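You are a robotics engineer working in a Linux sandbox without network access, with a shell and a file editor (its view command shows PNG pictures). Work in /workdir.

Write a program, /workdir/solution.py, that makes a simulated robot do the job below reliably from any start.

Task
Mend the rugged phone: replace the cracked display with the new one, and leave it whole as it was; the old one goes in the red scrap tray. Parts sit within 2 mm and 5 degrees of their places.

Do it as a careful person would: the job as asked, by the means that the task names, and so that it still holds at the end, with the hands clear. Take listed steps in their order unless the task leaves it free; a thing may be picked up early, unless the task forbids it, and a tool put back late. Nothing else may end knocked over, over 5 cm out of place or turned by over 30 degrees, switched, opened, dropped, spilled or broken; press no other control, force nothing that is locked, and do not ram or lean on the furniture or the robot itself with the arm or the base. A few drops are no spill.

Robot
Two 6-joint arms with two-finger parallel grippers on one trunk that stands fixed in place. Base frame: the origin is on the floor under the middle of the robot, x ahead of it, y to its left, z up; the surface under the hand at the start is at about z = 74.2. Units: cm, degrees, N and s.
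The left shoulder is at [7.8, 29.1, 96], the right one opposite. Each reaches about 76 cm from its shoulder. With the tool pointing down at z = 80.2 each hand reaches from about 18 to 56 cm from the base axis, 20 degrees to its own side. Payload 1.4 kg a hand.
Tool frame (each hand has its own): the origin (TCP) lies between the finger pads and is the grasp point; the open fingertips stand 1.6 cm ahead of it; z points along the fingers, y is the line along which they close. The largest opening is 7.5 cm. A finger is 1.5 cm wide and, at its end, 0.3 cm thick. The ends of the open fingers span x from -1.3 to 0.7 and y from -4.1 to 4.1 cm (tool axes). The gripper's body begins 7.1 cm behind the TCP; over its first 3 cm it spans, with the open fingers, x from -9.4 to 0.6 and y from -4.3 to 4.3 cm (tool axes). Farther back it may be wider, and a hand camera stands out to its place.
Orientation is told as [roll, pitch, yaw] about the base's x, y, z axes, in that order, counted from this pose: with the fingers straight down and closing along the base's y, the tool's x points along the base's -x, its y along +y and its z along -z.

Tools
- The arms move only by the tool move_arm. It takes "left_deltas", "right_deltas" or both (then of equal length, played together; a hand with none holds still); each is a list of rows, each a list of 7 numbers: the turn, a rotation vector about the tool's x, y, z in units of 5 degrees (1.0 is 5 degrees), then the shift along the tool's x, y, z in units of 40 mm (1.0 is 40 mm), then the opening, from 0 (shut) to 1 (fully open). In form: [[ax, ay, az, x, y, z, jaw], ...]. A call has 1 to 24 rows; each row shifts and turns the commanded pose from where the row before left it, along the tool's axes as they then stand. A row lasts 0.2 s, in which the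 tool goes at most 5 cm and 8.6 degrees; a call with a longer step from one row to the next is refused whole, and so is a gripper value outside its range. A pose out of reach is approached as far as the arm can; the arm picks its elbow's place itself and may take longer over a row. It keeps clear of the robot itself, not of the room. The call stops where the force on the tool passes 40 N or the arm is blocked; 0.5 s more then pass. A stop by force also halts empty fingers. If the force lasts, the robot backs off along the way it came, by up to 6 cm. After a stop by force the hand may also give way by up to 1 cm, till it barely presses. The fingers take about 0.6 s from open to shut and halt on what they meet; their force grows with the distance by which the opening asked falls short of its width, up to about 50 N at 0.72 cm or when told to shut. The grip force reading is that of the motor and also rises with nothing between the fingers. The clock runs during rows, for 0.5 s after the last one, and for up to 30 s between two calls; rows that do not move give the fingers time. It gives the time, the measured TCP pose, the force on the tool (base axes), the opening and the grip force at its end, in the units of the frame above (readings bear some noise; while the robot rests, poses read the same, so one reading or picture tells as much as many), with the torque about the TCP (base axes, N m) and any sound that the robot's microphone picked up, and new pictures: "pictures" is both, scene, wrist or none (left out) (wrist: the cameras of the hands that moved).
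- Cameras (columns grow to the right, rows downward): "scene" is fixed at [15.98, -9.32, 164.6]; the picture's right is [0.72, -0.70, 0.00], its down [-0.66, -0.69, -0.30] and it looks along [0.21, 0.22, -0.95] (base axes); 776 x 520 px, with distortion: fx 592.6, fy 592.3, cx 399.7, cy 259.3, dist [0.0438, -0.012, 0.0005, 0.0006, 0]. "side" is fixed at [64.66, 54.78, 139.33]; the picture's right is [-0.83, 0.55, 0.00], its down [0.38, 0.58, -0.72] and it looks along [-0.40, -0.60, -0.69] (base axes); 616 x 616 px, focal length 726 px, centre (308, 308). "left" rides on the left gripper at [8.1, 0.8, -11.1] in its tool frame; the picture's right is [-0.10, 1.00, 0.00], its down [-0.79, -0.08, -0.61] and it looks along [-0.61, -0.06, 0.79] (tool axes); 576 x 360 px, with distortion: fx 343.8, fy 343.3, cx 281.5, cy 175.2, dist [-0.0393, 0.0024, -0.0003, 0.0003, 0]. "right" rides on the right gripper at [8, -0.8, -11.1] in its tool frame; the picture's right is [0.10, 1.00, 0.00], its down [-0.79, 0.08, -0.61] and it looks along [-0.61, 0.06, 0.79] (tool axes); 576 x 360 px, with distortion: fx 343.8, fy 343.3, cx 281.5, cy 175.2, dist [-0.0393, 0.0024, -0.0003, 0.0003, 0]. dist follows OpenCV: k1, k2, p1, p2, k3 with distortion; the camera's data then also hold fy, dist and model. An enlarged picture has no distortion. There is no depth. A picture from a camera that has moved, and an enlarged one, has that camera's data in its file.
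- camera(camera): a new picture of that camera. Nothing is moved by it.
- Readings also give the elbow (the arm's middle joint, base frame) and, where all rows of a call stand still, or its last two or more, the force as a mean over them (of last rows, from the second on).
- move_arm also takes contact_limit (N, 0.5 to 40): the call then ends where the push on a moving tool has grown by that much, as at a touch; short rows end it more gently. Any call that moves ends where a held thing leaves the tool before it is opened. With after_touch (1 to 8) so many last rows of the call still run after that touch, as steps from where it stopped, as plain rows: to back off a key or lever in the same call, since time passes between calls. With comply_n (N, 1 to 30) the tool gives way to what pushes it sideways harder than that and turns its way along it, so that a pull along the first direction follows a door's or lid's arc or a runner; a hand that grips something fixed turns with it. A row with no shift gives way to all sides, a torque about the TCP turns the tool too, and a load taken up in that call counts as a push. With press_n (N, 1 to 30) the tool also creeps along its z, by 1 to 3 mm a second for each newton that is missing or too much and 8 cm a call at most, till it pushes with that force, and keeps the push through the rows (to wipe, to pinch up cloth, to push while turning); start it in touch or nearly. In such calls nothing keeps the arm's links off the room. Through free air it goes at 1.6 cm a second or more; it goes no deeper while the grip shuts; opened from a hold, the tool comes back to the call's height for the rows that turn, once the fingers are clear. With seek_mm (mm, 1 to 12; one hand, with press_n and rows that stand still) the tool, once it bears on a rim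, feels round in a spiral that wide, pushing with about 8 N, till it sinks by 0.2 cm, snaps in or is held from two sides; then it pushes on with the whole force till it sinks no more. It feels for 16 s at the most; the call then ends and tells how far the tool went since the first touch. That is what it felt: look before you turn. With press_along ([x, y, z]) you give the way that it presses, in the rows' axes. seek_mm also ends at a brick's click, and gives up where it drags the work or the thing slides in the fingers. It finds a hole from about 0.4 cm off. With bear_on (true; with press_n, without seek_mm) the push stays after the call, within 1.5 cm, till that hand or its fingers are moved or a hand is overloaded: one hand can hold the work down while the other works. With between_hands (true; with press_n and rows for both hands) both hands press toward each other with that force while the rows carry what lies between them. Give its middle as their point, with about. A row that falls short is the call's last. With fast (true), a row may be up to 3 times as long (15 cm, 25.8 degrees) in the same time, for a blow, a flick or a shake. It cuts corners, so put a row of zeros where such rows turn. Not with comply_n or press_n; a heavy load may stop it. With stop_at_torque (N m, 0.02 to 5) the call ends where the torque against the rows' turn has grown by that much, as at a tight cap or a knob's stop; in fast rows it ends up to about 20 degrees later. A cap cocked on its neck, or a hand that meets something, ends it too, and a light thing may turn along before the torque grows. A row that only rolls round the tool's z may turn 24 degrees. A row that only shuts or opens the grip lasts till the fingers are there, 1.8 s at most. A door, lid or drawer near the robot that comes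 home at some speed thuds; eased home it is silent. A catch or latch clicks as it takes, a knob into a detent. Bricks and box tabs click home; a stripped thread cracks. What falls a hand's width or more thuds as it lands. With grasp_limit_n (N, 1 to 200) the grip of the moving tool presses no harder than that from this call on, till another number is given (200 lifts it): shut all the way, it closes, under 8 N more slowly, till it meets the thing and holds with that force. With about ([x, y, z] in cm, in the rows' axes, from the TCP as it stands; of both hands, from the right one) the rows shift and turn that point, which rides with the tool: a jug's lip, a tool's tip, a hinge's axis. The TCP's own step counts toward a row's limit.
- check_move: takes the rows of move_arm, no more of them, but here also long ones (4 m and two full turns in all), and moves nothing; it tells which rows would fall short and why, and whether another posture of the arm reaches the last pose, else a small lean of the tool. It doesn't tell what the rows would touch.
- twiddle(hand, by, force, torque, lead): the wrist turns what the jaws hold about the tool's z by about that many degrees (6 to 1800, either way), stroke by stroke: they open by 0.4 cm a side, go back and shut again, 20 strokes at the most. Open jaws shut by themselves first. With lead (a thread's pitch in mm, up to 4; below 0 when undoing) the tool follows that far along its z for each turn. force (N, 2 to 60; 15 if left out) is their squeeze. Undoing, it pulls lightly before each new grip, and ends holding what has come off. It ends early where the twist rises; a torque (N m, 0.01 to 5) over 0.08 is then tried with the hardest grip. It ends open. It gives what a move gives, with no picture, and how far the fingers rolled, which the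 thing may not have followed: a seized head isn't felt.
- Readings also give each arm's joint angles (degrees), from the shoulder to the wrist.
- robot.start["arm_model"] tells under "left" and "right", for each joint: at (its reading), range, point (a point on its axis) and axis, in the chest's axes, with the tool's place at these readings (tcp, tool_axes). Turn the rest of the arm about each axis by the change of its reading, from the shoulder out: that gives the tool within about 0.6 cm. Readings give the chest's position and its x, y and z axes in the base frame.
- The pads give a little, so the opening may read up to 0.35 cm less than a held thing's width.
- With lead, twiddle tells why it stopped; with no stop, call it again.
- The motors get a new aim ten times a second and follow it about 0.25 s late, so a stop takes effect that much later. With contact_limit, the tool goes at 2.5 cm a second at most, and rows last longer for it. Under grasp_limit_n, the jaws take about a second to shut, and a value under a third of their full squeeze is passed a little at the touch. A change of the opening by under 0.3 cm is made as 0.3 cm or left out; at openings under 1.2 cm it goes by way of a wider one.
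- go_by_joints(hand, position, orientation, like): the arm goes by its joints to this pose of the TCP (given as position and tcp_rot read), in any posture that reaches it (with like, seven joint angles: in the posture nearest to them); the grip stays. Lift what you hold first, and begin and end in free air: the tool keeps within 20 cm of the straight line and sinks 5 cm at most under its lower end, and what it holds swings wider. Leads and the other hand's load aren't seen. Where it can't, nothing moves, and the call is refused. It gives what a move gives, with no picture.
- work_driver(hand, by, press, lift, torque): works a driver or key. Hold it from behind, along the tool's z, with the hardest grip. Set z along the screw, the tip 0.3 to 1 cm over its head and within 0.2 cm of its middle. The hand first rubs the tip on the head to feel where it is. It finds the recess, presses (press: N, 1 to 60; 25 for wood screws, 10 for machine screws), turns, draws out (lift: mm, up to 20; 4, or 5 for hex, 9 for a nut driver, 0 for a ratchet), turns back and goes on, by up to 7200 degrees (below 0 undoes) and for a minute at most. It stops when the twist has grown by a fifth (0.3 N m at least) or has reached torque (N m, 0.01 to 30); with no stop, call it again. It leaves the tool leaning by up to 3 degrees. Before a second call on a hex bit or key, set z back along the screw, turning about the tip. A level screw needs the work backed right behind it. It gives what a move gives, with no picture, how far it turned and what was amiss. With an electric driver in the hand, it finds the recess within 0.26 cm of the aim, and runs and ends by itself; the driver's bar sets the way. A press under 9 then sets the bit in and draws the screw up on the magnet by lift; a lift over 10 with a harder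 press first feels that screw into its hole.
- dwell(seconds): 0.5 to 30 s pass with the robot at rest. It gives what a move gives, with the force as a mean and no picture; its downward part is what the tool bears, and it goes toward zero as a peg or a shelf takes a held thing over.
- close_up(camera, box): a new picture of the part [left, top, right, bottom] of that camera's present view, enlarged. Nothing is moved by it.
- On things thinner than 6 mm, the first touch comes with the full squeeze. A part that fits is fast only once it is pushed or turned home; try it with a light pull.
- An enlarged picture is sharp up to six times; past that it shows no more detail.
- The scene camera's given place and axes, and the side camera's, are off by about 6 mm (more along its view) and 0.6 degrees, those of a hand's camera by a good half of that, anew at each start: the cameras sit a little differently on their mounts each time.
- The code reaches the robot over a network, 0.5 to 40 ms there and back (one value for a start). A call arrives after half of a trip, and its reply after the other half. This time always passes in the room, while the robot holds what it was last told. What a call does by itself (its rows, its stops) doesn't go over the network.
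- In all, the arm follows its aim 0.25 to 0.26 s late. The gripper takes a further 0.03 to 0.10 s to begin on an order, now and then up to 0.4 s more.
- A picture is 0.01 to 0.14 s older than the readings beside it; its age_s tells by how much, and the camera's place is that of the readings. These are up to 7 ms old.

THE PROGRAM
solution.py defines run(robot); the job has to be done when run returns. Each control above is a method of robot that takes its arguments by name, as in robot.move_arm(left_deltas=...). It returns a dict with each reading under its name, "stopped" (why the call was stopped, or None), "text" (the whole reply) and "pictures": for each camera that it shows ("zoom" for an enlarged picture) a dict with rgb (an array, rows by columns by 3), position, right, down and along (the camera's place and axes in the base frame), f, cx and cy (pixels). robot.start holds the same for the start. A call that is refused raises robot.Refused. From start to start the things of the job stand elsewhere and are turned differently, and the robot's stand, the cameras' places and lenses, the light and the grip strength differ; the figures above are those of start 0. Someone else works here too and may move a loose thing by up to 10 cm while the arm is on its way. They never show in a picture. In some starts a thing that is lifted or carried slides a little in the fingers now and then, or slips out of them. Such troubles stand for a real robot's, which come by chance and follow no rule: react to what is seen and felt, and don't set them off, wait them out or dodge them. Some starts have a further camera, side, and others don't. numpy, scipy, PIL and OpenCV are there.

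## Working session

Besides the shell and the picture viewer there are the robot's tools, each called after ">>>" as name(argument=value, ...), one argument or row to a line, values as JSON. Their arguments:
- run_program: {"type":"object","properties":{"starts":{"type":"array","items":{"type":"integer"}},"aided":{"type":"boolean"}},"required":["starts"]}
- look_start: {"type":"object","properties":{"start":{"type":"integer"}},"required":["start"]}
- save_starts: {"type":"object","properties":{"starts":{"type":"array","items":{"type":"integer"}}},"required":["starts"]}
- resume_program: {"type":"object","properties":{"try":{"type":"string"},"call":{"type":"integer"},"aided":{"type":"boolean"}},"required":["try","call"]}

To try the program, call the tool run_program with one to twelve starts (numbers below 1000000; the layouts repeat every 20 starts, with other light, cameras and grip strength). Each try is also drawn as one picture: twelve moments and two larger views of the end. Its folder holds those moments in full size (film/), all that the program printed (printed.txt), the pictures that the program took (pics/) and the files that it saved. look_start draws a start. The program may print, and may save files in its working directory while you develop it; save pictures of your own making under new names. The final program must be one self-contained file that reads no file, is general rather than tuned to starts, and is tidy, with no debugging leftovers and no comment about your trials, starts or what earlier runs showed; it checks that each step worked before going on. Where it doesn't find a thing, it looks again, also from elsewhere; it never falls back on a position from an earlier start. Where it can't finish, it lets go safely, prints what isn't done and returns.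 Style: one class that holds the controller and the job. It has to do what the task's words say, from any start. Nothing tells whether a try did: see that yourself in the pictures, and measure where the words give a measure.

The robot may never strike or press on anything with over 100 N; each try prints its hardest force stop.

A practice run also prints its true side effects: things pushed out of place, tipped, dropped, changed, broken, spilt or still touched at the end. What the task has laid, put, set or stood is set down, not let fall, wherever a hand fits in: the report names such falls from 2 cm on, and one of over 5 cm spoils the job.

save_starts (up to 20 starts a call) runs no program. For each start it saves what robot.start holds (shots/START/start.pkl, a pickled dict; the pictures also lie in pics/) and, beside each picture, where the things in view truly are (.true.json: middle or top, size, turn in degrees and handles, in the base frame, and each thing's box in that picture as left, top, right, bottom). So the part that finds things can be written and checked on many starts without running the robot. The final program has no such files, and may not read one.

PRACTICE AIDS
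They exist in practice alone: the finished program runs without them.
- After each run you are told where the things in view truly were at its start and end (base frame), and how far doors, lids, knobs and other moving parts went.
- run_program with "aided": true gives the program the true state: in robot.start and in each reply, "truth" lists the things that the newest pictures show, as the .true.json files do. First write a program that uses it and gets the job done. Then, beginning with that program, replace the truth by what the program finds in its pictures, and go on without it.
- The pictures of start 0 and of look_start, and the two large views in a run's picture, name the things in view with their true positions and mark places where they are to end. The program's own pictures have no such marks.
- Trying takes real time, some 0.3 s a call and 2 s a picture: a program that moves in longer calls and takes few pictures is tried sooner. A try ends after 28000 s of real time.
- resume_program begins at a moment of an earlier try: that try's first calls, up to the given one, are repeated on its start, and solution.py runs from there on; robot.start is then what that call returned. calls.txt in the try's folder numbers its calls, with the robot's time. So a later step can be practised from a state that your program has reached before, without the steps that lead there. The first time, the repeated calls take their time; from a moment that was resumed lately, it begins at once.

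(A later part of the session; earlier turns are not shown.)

View /tmp/m0.png

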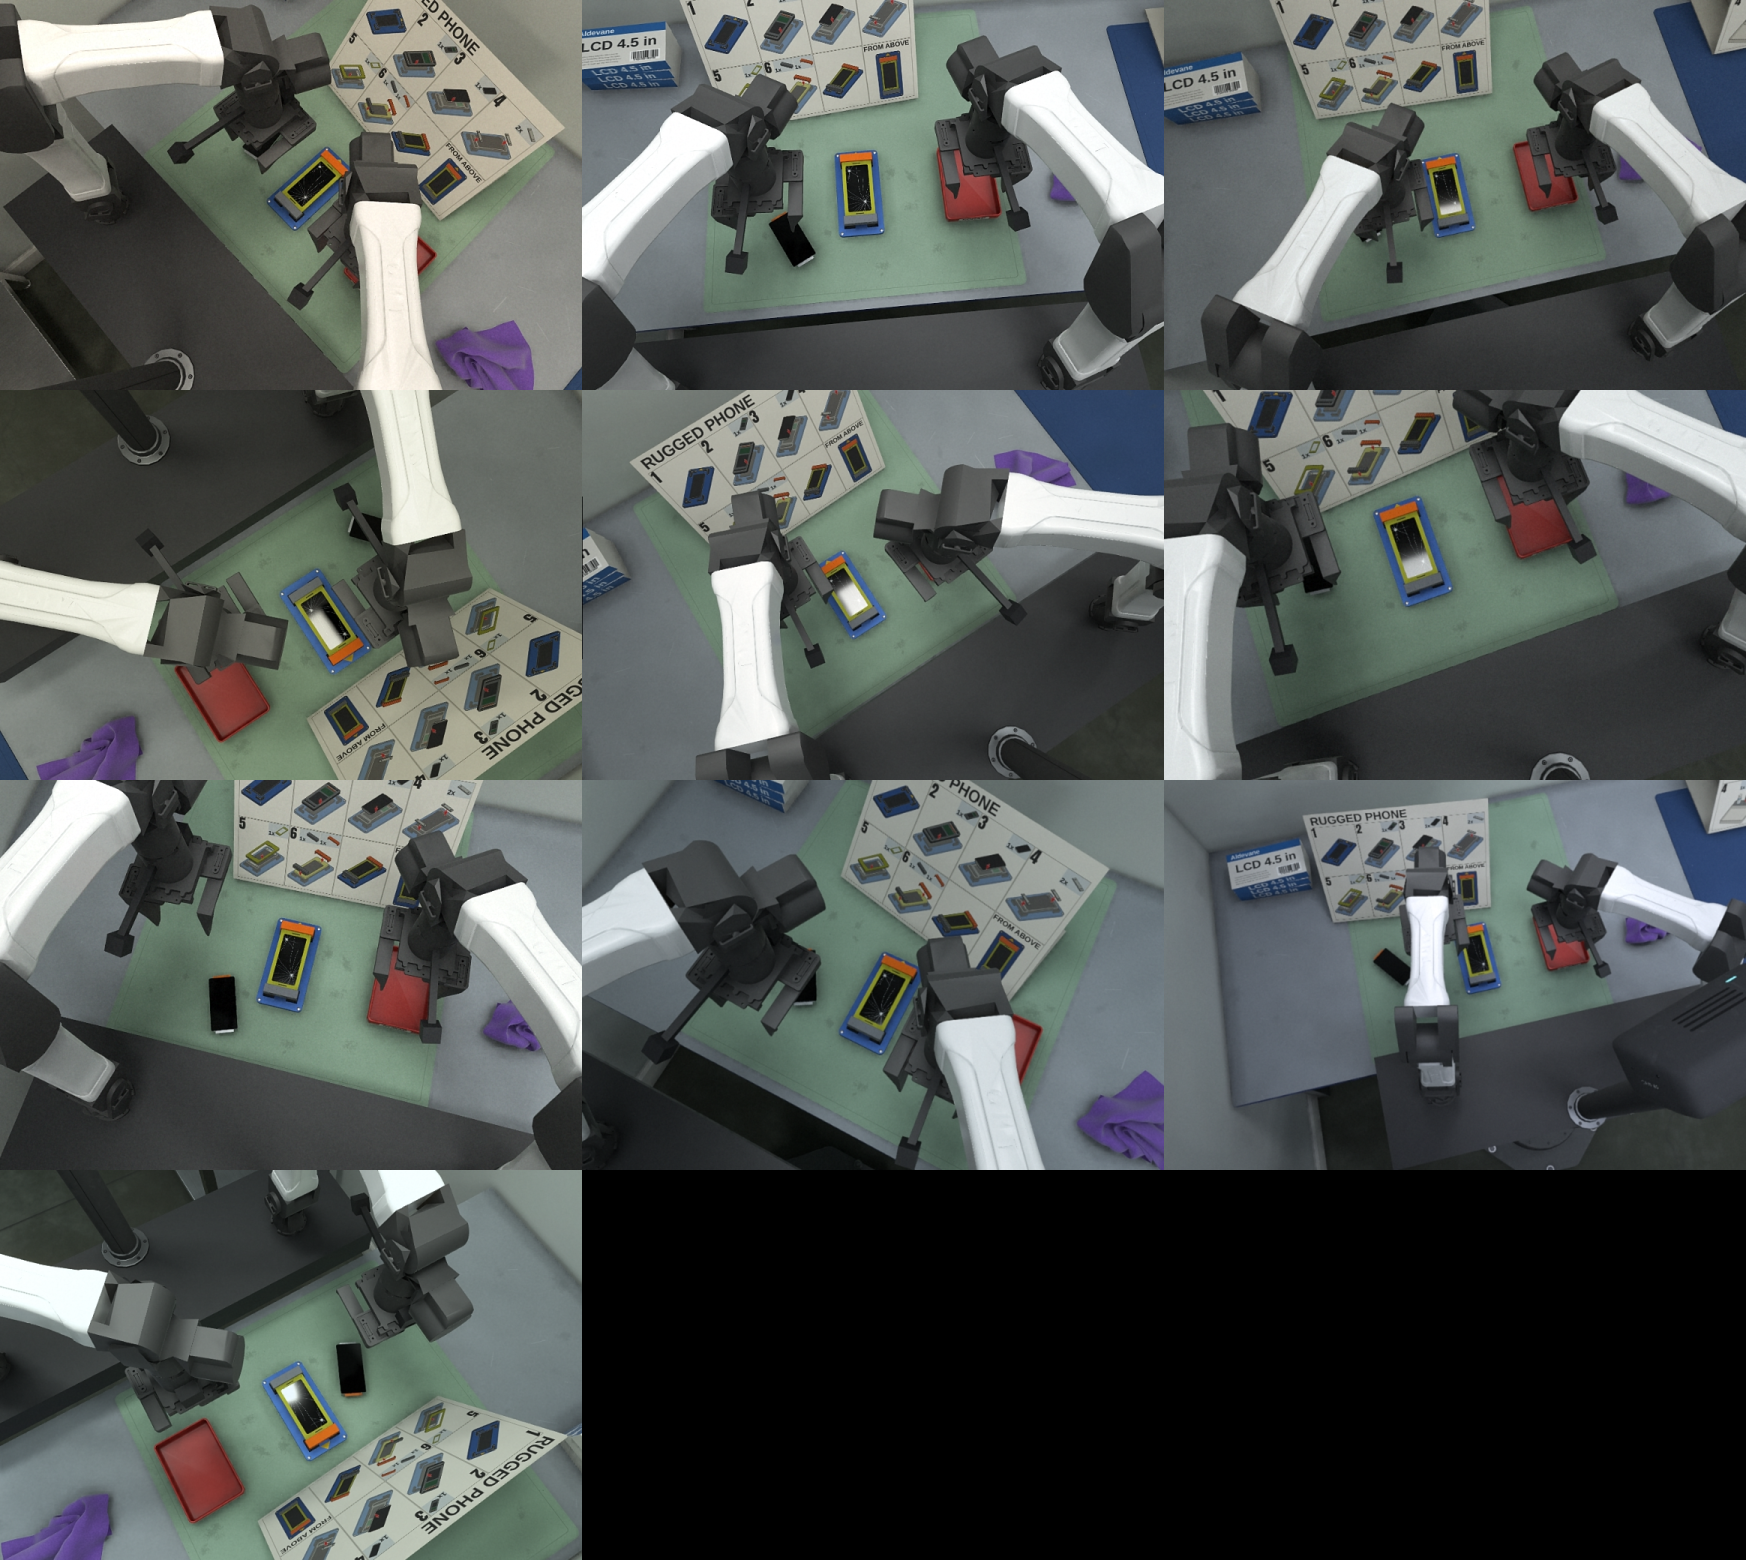

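View /tmp/m1.png

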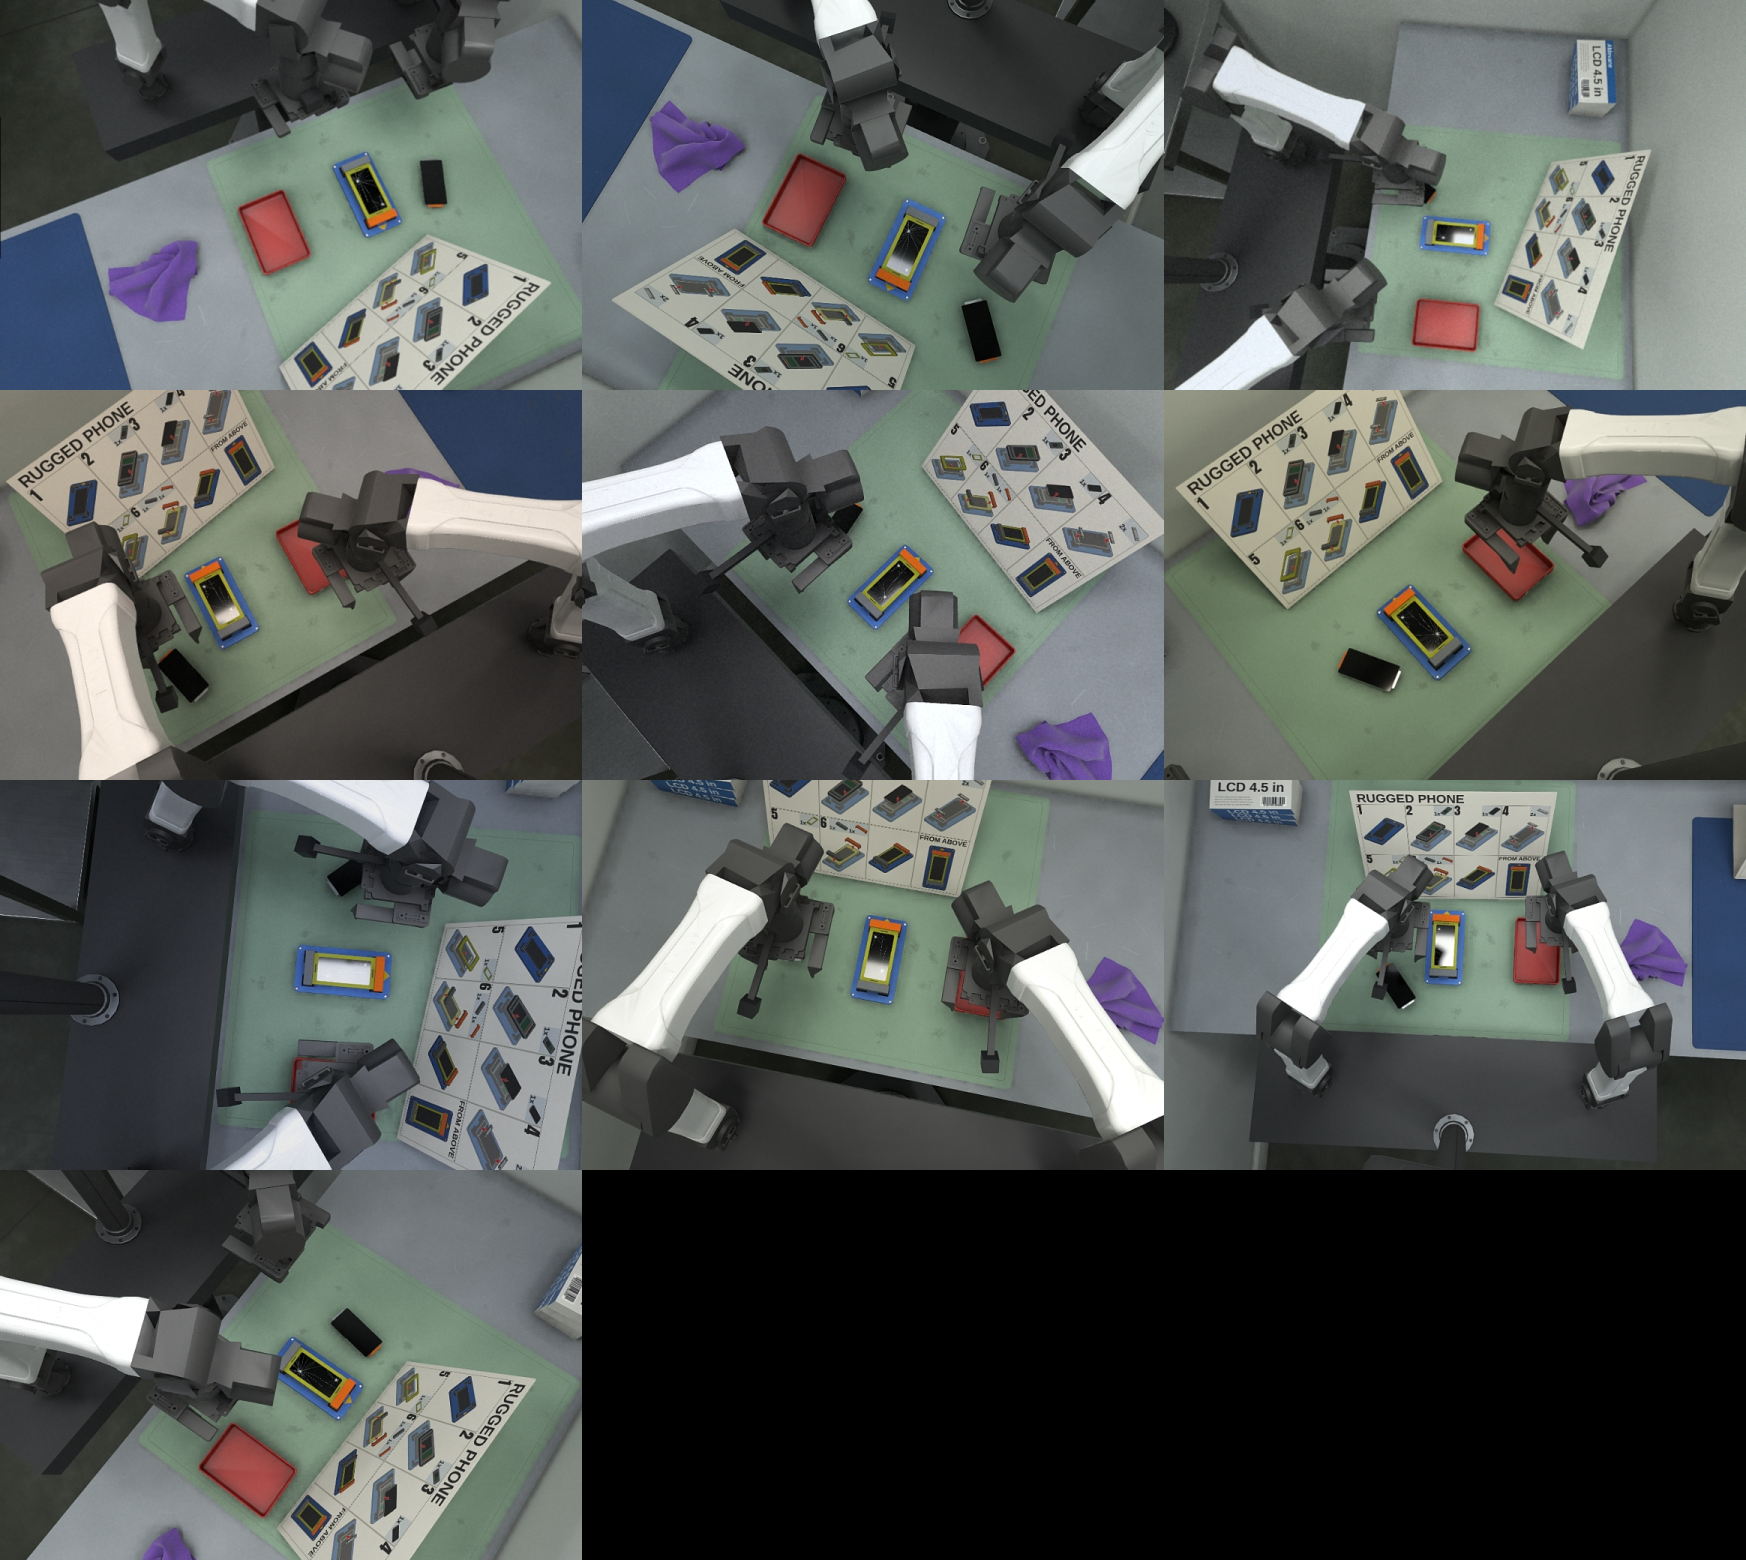

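```bash
cd /workdir; cat > solution.py <<'E'
import numpy as np, cv2
def run(robot):
    def z(cam, box, name):
        r = robot.close_up(camera=cam, box=box)
        p = r['pictures']['zoom']
        print(name, {k:v for k,v in p.items() if k!='rgb'}, p['rgb'].shape, r.get('time_s'))
        cv2.imwrite(name+'.png', p['rgb'][:,:,::-1])
    z('scene',[0,0,400,300],'leaf')
    z('scene',[50,110,190,230],'l1')
    z('scene',[130,50,270,170],'l2')
    z('scene',[200,0,340,120],'l3')
    z('scene',[110,170,250,290],'l5')
    z('scene',[190,110,330,230],'l6')
    z('scene',[270,250,430,390],'ph')
    z('scene',[220,330,330,420],'nd')
    z('side',[0,0,616,616],'side')
E
python3 -c "
import json
print(open('shots/15/pics/000_side.true.json').read())"
```

```text
{"time_s": 0.0, "things": [{"name": "rugged phone body", "centre": [38.0, 4.5, 76.3], "size": [5.7, 14.4, 1.5], "yaw": -90.0, "tilt": 0, "foot_top_z": [75.6, 77.1], "box": [271, 400, 355, 434]}, {"name": "new display", "centre": [38.8, 16.9, 75.5], "size": [5.0, 11.3, 0.5], "yaw": -63.0, "tilt": 0, "foot_top_z": [75.3, 75.8], "box": [297, 442, 382, 528]}, {"name": "phone bezel", "centre": [38.0, 4.5, 77.0], "size": [6.0, 14.4, 0.7], "yaw": -90.0, "tilt": 0, "foot_top_z": [76.6, 77.3], "box": [252, 362, 355, 431]}, {"name": "orange bumper", "centre": [44.6, 4.5, 77.1], "size": [6.6, 1.7, 1.4], "yaw": -90.0, "tilt": 0, "foot_top_z": [76.4, 77.9], "box": [238, 388, 271, 439]}, {"name": "grey bumper", "centre": [31.4, 4.5, 77.1], "size": [6.6, 1.7, 1.4], "yaw": -90.0, "tilt": 0, "foot_top_z": [76.4, 77.9], "box": [333, 354, 368, 402]}, {"name": "cracked display", "centre": [38.0, 4.5, 76.8], "size": [5.0, 11.3, 0.5], "yaw": -90.0, "tilt": 0, "foot_top_z": [76.6, 77.1], "box": [260, 369, 346, 421]}, {"name": "scrap", "top":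 [38.0, -18.0, 74.6], "size": [10.4, 15.4], "yaw": -90.0}, {"name": "red scrap tray", "centre": [38.0, -18.0, 75.4], "size": [11.0, 16.0, 2.4], "yaw": -90.0, "tilt": 0, "foot_top_z": [74.2, 76.6], "box": [175, 243, 303, 332]}, {"name": "purple cloth", "centre": [36.8, -43.2, 75.5], "corners": [[31.2, -53.6, 74.1], [36.8, -54.6, 74.1], [47.6, -42.1, 74.1], [33.5, -34.2, 75.2]], "top_z": 79.0, "own_corners": [[40.0, -36.5, 74.2], [33.7, -41.9, 74.1], [31.2, -53.6, 74.1], [47.6, -42.1, 74.1]], "lies_open": 0.25, "box": [131, 144, 232, 218]}, {"name": "screen rest", "centre": [38.8, 16.9, 74.7], "size": [4.0, 6.8, 1.1], "yaw": -66.0, "tilt": 0, "foot_top_z": [74.2, 75.3]}, {"name": "leaflet", "centre": [69.7, 0.6, 87.5], "size": [42.0, 19.3, 26.5], "yaw": -88.0, "tilt": 0, "foot_top_z": [74.2, 100.7], "box": [0, 279, 187, 616]}]}
```

>>> run_program(
  starts=[15],
)

```text
start 15: the program ran to its end; ended at 0 s after 9 calls; force stops 0; side effects: none; picture: runs/002_start15/film.png
truly, at the start (base frame, cm): rugged phone body middle [38.0, 4.5, 76.3], turned -90.0 degrees; new display middle [38.8, 16.9, 75.5], turned -63.0 degrees; phone bezel middle [38.0, 4.5, 77.0], turned -90.0 degrees; orange bumper middle [44.6, 4.5, 77.1], turned -90.0 degrees; grey bumper middle [31.4, 4.5, 77.1], turned -90.0 degrees; cracked display middle [38.0, 4.5, 76.8], turned -90.0 degrees; scrap top [38.0, -18.0, 74.6], turned -90.0 degrees; red scrap tray middle [38.0, -18.0, 75.4], turned -90.0 degrees; purple cloth middle [36.8, -43.2, 75.5], its own corners [[40.0, -36.5, 74.2], [33.7, -41.9, 74.1], [31.2, -53.6, 74.1], [47.6, -42.1, 74.1]], 25% lying open; screen rest middle [38.8, 16.9, 74.7], turned -66.0 degrees; leaflet middle [69.7, 0.6, 87.5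], turned -88.0 degrees
truly, at the end (base frame, cm): rugged phone body middle [38.0, 4.5, 76.3], turned -90.0 degrees; new display middle [38.8, 16.9, 75.5], turned -63.0 degrees; phone bezel middle [38.0, 4.5, 77.0], turned -90.0 degrees; orange bumper middle [44.6, 4.5, 77.1], turned -90.0 degrees; grey bumper middle [31.4, 4.5, 77.1], turned -90.0 degrees; cracked display middle [38.0, 4.5, 76.8], turned -90.0 degrees; scrap top [38.0, -18.0, 74.6], turned -90.0 degrees; red scrap tray middle [38.0, -18.0, 75.4], turned -90.0 degrees; purple cloth middle [36.8, -43.2, 75.5], its own corners [[40.0, -36.5, 74.2], [33.7, -41.9, 74.1], [31.2, -53.6, 74.1], [47.6, -42.1, 74.1]], 25% lying open; screen rest middle [38.8, 16.9, 74.7], turned -66.0 degrees; leaflet middle [69.7, 0.6, 87.5], turned -88.0 degrees
leaf {'position': array([  9.18,  19.56, 171.71]), 'right': array([-0.6637, -0.748 ,  0.    ]), 'down': array([-0.6892,  0.6116, -0.3884]), 'along': array([ 0.2905, -0.2578, -0.9215]), 'f': 1218.8, 'cx': 689.1, 'cy': 448.6, 'age_s': 0.093} (519, 776, 3) None
l1 {'position': array([  9.18,  19.56, 171.71]), 'right': array([-0.6637, -0.748 ,  0.    ]), 'down': array([-0.6892,  0.6116, -0.3884]), 'along': array([ 0.2905, -0.2578, -0.9215]), 'f': 3047.6, 'cx': 1594.7, 'cy': 646.1, 'age_s': 0.09} (519, 776, 3) None
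l2 {'position': array([  9.18,  19.56, 171.71]), 'right': array([-0.6637, -0.748 ,  0.    ]), 'down': array([-0.6892,  0.6116, -0.3884]), 'along': array([ 0.2905, -0.2578, -0.9215]), 'f': 3045.5, 'cx': 1250.7, 'cy': 905.4, 'age_s': 0.077} (519, 776, 3) None
l3 {'position': array([  9.18,  19.56, 171.71]), 'right': array([-0.6637, -0.748 ,  0.    ]), 'down': array([-0.6892,  0.6116, -0.3884]), 'along': array([ 0.2905, -0.2578, -0.9215]), 'f': 3051.7, 'cx': 950.2, 'cy': 1123.3, 'age_s': 0.097} (519, 776, 3) None
l5 {'position': array([  9.18,  19.56, 171.71]), 'right': array([-0.6637, -0.748 ,  0.    ]), 'down': array([-0.6892,  0.6116, -0.3884]), 'along': array([ 0.2905, -0.2578, -0.9215]), 'f': 3039.2, 'cx': 1335.8, 'cy': 386.5, 'age_s': 0.093} (519, 776, 3) None
l6 {'position': array([  9.18,  19.56, 171.71]), 'right': array([-0.6637, -0.748 ,  0.    ]), 'down': array([-0.6892,  0.6116, -0.3884]), 'along': array([ 0.2905, -0.2578, -0.9215]), 'f': 3039.2, 'cx': 991.9, 'cy': 646.1, 'age_s': 0.09} (519, 776, 3) None
ph {'position': array([  9.18,  19.56, 171.71]), 'right': array([-0.6637, -0.748 ,  0.    ]), 'down': array([-0.6892,  0.6116, -0.3884]), 'along': array([ 0.2905, -0.2578, -0.9215]), 'f': 2604.8, 'cx': 572.3, 'cy': 34.6, 'age_s': 0.087} (519, 776, 3) None
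nd {'position': array([  9.18,  19.56, 171.71]), 'right': array([-0.6637, -0.748 ,  0.    ]), 'down': array([-0.6892,  0.6116, -0.3884]), 'along': array([ 0.2905, -0.2578, -0.9215]), 'f': 4056.9, 'cx': 1107.6, 'cy': -408.2, 'age_s': 0.074} (519, 776, 3) None
side {'position': array([ 61.67,  56.39, 157.07]), 'right': array([-0.9111,  0.4122,  0.    ]), 'down': array([ 0.3064,  0.6771, -0.669 ]), 'along': array([-0.2758, -0.6095, -0.7432]), 'f': 776.0, 'cx': 308.0, 'cy': 308.0, 'age_s': 0.099} (616, 616, 3) None
```

```bash
cd /workdir; ls -R runs | head -60; cat runs/002_start15/calls.txt; cd runs/002_start15; python3 -c "
import cv2,numpy as np,glob
f=lambda n: cv2.imread(glob.glob('**/'+n+'.png',recursive=True)[0])
cv2.imwrite('/tmp/a.png',np.vstack([np.hstack([f('l1'),f('l2')]),np.hstack([f('l3'),f('l5')]),np.hstack([f('l6'),f('leaf')])]))
cv2.imwrite('/tmp/b.png',np.hstack([f('ph'),f('nd')]))
"
```

```text
runs:
002_start15

runs/002_start15:
calls.txt
film
film.png
l1.png
l2.png
l3.png
l5.png
l6.png
leaf.png
nd.png
ph.png
pics
printed.txt
side.png
solution.py

runs/002_start15/film:
00_0s.png
01_0s.png
02_0s.png
03_0s.png
04_0s.png
05_0s.png
06_0s.png
07_0s.png
08_0s.png
09_0s.png
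10_0s.png
11_0s.png

runs/002_start15/pics:
000_left.json
000_left.png
000_right.json
000_right.png
000_scene.json
000_scene.png
000_side.json
000_side.png
001_zoom.json
001_zoom.png
002_zoom.json
002_zoom.png
003_zoom.json
003_zoom.png
004_zoom.json
004_zoom.png
005_zoom.json
005_zoom.png
006_zoom.json
006_zoom.png
007_zoom.json
007_zoom.png
008_zoom.json
008_zoom.png
009_zoom.json
1 0.0 s close_up
2 0.1 s close_up
3 0.1 s close_up
4 0.1 s close_up
5 0.1 s close_up
6 0.2 s close_up
7 0.2 s close_up
8 0.2 s close_up
9 0.2 s close_up
```

View /tmp/a.png

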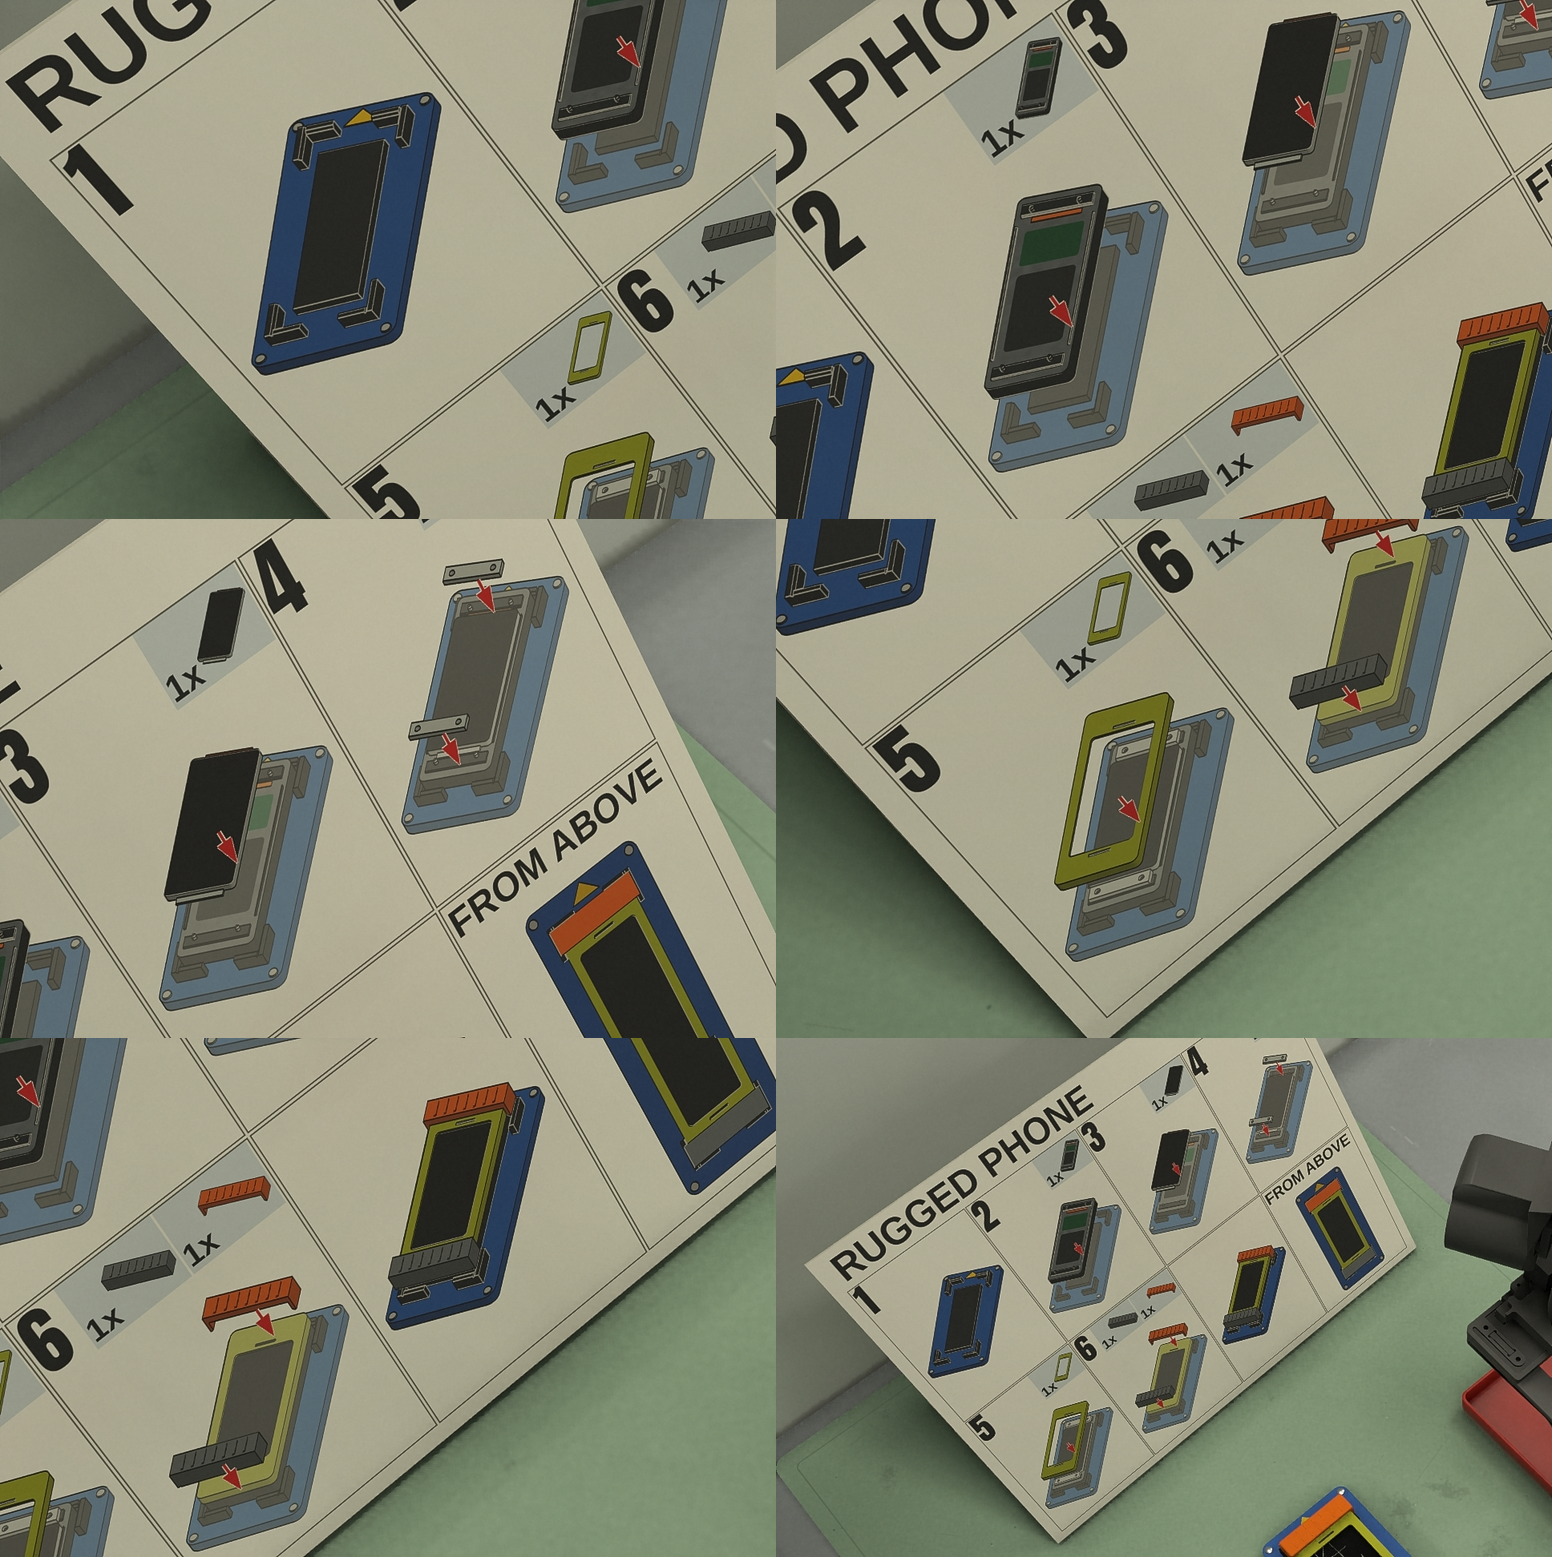

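View /tmp/b.png

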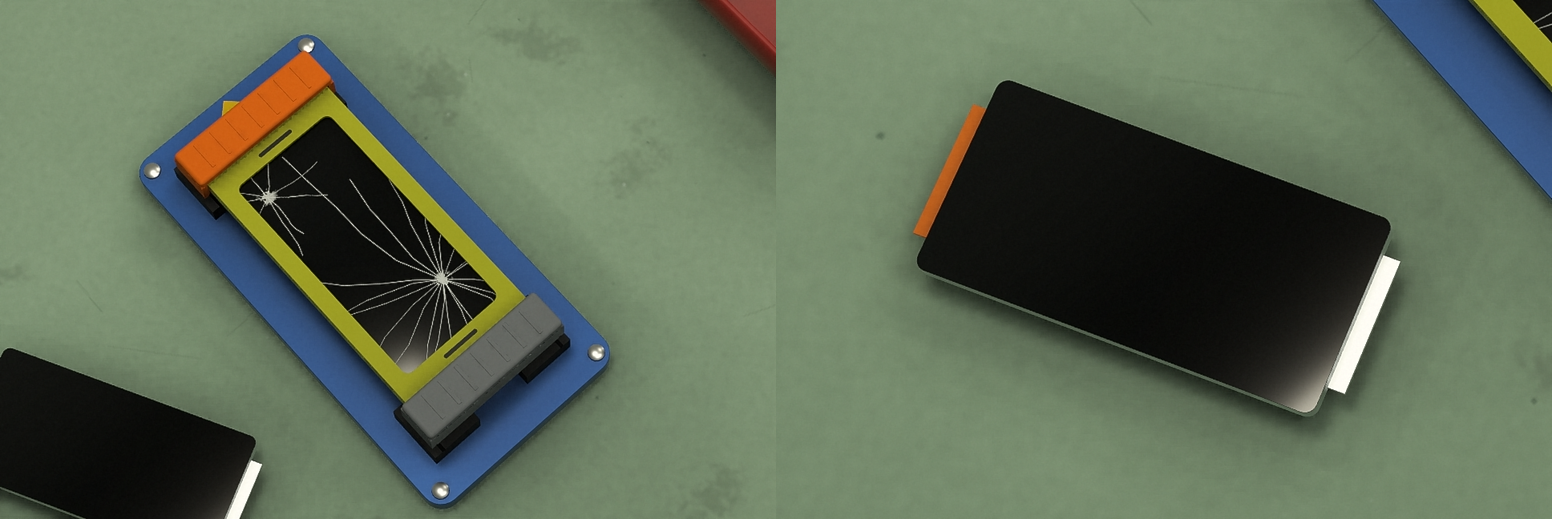

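```bash
mkdir -p /workdir/dev; cd /workdir; cat > dev/base.py <<'E'
import numpy as np, cv2, pickle, time
from scipy.spatial.transform import Rotation as Rot
R0 = np.diag([-1., 1., -1.])
def rpy2R(r): return Rot.from_euler('xyz', r, degrees=True).as_matrix() @ R0
def R2rpy(R): return Rot.from_matrix(R @ R0).as_euler('xyz', degrees=True)
class Dev:
    def __init__(s, robot):
        s.r = robot; s.last = robot.start; s.log = []; s.n = 0
        s.cmd = {h: s.pose(h) for h in ('left', 'right')}
        s.jaw = {'left': 1., 'right': 1.}
    def pose(s, h): return np.array(s.last[h+'_position'], float), rpy2R(s.last[h+'_tcp_rot'])
    def rows(s, h, way, step=3.0, astep=6.0):
        p, R = s.cmd[h]; out = []
        for (q, Q, j) in way:
            q = p if q is None else np.array(q, float); Q = R if Q is None else Q
            rv = Rot.from_matrix(R.T @ Q).as_rotvec(degrees=True)
            n = max(1, int(np.ceil(max(np.linalg.norm(q-p)/step, np.linalg.norm(rv)/astep))))
            d = (q-p)/n
            if j is not None: s.jaw[h] = j
            for i in range(n):
                out.append([*(rv/n/5), *(R.T @ d/4), s.jaw[h]])
                R = R @ Rot.from_rotvec(rv/n, degrees=True).as_matrix()
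            p = q
        s.cmd[h] = (p, R)
        return [[float(x) for x in r] for r in out]
    def go(s, h, way, tag='', step=3.0, astep=6.0, **kw):
        rows = s.rows(h, way, step, astep)
        for i in range(0, len(rows), 24):
            s.last = s.r.move_arm(**{h+'_deltas': rows[i:i+24]}, **kw)
        L = s.last
        e = s.pose(h)[0]-s.cmd[h][0]
        er = Rot.from_matrix(s.pose(h)[1] @ s.cmd[h][1].T).as_rotvec(degrees=True)
        print(f"{tag:10s} t={L['time_s']:.1f} cmd={s.cmd[h][0].round(2)} got={L[h+'_position']} e={e.round(2)} er={er.round(1)} F={L[h+'_ft_force']} w={L[h+'_gripper_width']} g={L[h+'_gripper_force']} q={L[h+'_joint angles']} {L['stopped'] or ''}")
        s.log.append(dict(tag=tag, h=h, cmd=s.cmd[h], rows=rows, rep={k: v for k, v in L.items() if k != 'pictures'}))
        return L
    def pic(s, cam, name, box=None):
        r = s.r.camera(camera=cam) if box is None else s.r.close_up(camera=cam, box=box)
        p = r['pictures'][cam if box is None else 'zoom']
        cv2.imwrite(name+'.png', p['rgb'][:, :, ::-1])
        s.log.append(dict(tag=name, cam=cam, box=box, pic={k: v for k, v in p.items() if k != 'rgb'}, rep={k: v for k, v in r.items() if k != 'pictures'}, last={k: v for k, v in s.last.items() if k != 'pictures'}))
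        return p
    def save(s): pickle.dump(s.log, open('log.pkl', 'wb'))
E
cat dev/base.py > solution.py; cat >> solution.py <<'E'
def run(robot):
    d = Dev(robot)
    t0=time.time()
    d.go('left', [(None,None,None)], 'still')
    print(d.last['text'])
    d.go('left', [([38,4.5,90],rpy2R([0,0,0]),None)], 'above')
    d.pic('left','a0'); 
    print(d.log[-1]['rep'])
    d.pic('left','a0z',[0,0,576,360])
    d.go('left', [(None,None,None)]*5, 'still')
    d.go('left', [([38,4.5,83],None,None)], 'lower')
    d.pic('left','a1'); d.pic('left','a1z',[144,0,432,180])
    print('real',time.time()-t0)
    p=np.array([38,4.5,83.])
    for ax in range(3):
        for k in [1]*8+[-1]*16+[1]*8:
            p[ax]+=0.15*k
            d.go('left', [(p.copy(),None,None)], f's{ax}')
    print('real',time.time()-t0)
    d.go('left', [(None,None,0.)]*4, 'shut')
    d.pic('left','a2'); d.pic('left','a2z',[234,100,330,200])
    d.pic('side','a2s',[220,250,420,450])
    d.save()
E
```

```text
(no output)
```

>>> run_program(
  starts=[15],
  aided=true,
)

```text
start 15: the program ran to its end; ended at 76 s after 108 calls; force stops 0; side effects: none; picture: runs/003_start15/film.png
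truly, at the start (base frame, cm): rugged phone body middle [38.0, 4.5, 76.3], turned -90.0 degrees; new display middle [38.8, 16.9, 75.5], turned -63.0 degrees; phone bezel middle [38.0, 4.5, 77.0], turned -90.0 degrees; orange bumper middle [44.6, 4.5, 77.1], turned -90.0 degrees; grey bumper middle [31.4, 4.5, 77.1], turned -90.0 degrees; cracked display middle [38.0, 4.5, 76.8], turned -90.0 degrees; scrap top [38.0, -18.0, 74.6], turned -90.0 degrees; red scrap tray middle [38.0, -18.0, 75.4], turned -90.0 degrees; purple cloth middle [36.8, -43.2, 75.5], its own corners [[40.0, -36.5, 74.2], [33.7, -41.9, 74.1], [31.2, -53.6, 74.1], [47.6, -42.1, 74.1]], 25% lying open; screen rest middle [38.8, 16.9, 74.7], turned -66.0 degrees; leaflet middle [69.7, 0.6, 87.5], turned -88.0 degrees
truly, at the end (base frame, cm): rugged phone body middle [38.0, 4.5, 76.3], turned -90.0 degrees; new display middle [38.8, 16.9, 75.5], turned -63.0 degrees; phone bezel middle [38.0, 4.5, 77.0], turned -90.0 degrees; orange bumper middle [44.6, 4.5, 77.1], turned -90.0 degrees; grey bumper middle [31.4, 4.5, 77.1], turned -90.0 degrees; cracked display middle [38.0, 4.5, 76.8], turned -90.0 degrees; scrap top [38.0, -18.0, 74.6], turned -90.0 degrees; screen rest middle [38.8, 16.9, 74.7], turned -66.0 degrees; red scrap tray middle [38.0, -18.0, 75.4], turned -90.0 degrees; leaflet middle [69.7, 0.6, 87.5], turned -88.0 degrees; purple cloth middle [36.8, -43.2, 75.5], its own corners [[40.0, -36.5, 74.2], [33.7, -41.9, 74.1], [31.2, -53.6, 74.1], [47.6, -42.1, 74.1]], 25% lying open
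F=[1.8, -0.9, 0.9] w=7.49 g=0.0 q=[35.3, 44.5, 0.0, 77.1, 57.8, 89.7, 35.3] 
s2         t=67.0 cmd=[38.    4.5  82.25] got=[38.1, 4.06, 82.97] e=[ 0.1  -0.44  0.72] er=[-0.7 -0.4  0.1] F=[1.6, -2.4, 0.8] w=7.49 g=0.0 q=[35.3, 44.5, 0.0, 77.3, 57.5, 89.7, 35.3] 
s2         t=67.7 cmd=[38.   4.5 82.1] got=[38.13, 4.05, 82.88] e=[ 0.13 -0.45  0.78] er=[-0.7 -0.5  0.1] F=[1.9, -0.4, 0.8] w=7.49 g=0.0 q=[35.2, 44.5, 0.0, 77.5, 57.2, 89.7, 35.3] 
s2         t=68.3 cmd=[38.    4.5  81.95] got=[38.18, 4.01, 82.86] e=[ 0.18 -0.49  0.91] er=[-0.8 -0.6  0.1] F=[0.4, -1.8, 1.1] w=7.49 g=0.1 q=[35.2, 44.5, 0.0, 77.5, 57.0, 89.7, 35.3] 
s2         t=69.1 cmd=[38.   4.5 81.8] got=[38.17, 4.03, 82.75] e=[ 0.17 -0.47  0.95] er=[-0.9 -0.6  0.1] F=[0.1, -0.6, 1.0] w=7.49 g=0.0 q=[35.2, 44.5, 0.0, 77.8, 56.7, 89.7, 35.3] 
s2         t=69.8 cmd=[38.    4.5  81.95] got=[38.2, 4.02, 82.73] e=[ 0.2  -0.48  0.78] er=[-0.9 -0.7  0.1] F=[0.3, -1.6, 1.2] w=7.49 g=0.1 q=[35.2, 44.5, 0.0, 77.8, 56.6, 89.7, 35.3] 
s2         t=70.5 cmd=[38.   4.5 82.1] got=[38.19, 4.03, 82.73] e=[ 0.19 -0.47  0.63] er=[-0.9 -0.7  0.1] F=[0.1, -1.0, 0.6] w=7.49 g=0.1 q=[35.2, 44.5, 0.0, 77.8, 56.6, 89.7, 35.3] 
s2         t=71.2 cmd=[38.    4.5  82.25] got=[38.19, 4.03, 82.73] e=[ 0.19 -0.47  0.48] er=[-0.9 -0.7  0.1] F=[0.3, -0.2, 0.8] w=7.49 g=0.0 q=[35.2, 44.5, 0.0, 77.8, 56.6, 89.7, 35.3] 
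s2         t=71.9 cmd=[38.   4.5 82.4] got=[38.18, 4.04, 82.73] e=[ 0.18 -0.46  0.33] er=[-0.9 -0.6  0.1] F=[-1.0, -0.7, 1.3] w=7.49 g=0.1 q=[35.2, 44.5, 0.0, 77.8, 56.7, 89.7, 35.3] 
s2         t=72.6 cmd=[38.    4.5  82.55] got=[38.16, 4.06, 82.74] e=[ 0.16 -0.44  0.19] er=[-0.8 -0.6  0.1] F=[-1.0, 0.7, 0.5] w=7.49 g=0.0 q=[35.2, 44.5, 0.0, 77.8, 56.7, 89.7, 35.3] 
s2         t=73.3 cmd=[38.   4.5 82.7] got=[38.07, 4.12, 82.76] e=[ 0.07 -0.38  0.06] er=[-0.7 -0.4  0.1] F=[-0.8, 0.2, 0.0] w=7.49 g=0.0 q=[35.2, 44.5, 0.0, 77.8, 57.0, 89.7, 35.3] 
s2         t=74.0 cmd=[38.    4.5  82.85] got=[38.03, 4.18, 82.78] e=[ 0.03 -0.32 -0.07] er=[-0.6 -0.2  0.1] F=[-0.4, 0.5, -0.4] w=7.49 g=0.0 q=[35.2, 44.5, 0.0, 77.8, 57.2, 89.7, 35.3] 
s2         t=74.7 cmd=[38.   4.5 83. ] got=[37.91, 4.29, 82.81] e=[-0.09 -0.21 -0.19] er=[-0.3  0.1  0.1] F=[-0.9, -0.2, -0.8] w=7.49 g=0.0 q=[35.2, 44.5, 0.0, 77.8, 57.6, 89.7, 35.3] 
real 60.27570652961731
shut       t=76.4 cmd=[38.   4.5 83. ] got=[37.89, 4.3, 82.82] e=[-0.11 -0.2  -0.18] er=[-0.3  0.1  0.1] F=[-1.0, -0.1, -0.2] w=0.0 g=37.4 q=[35.2, 44.5, 0.0, 77.8, 57.7, 89.6, 35.3]
```

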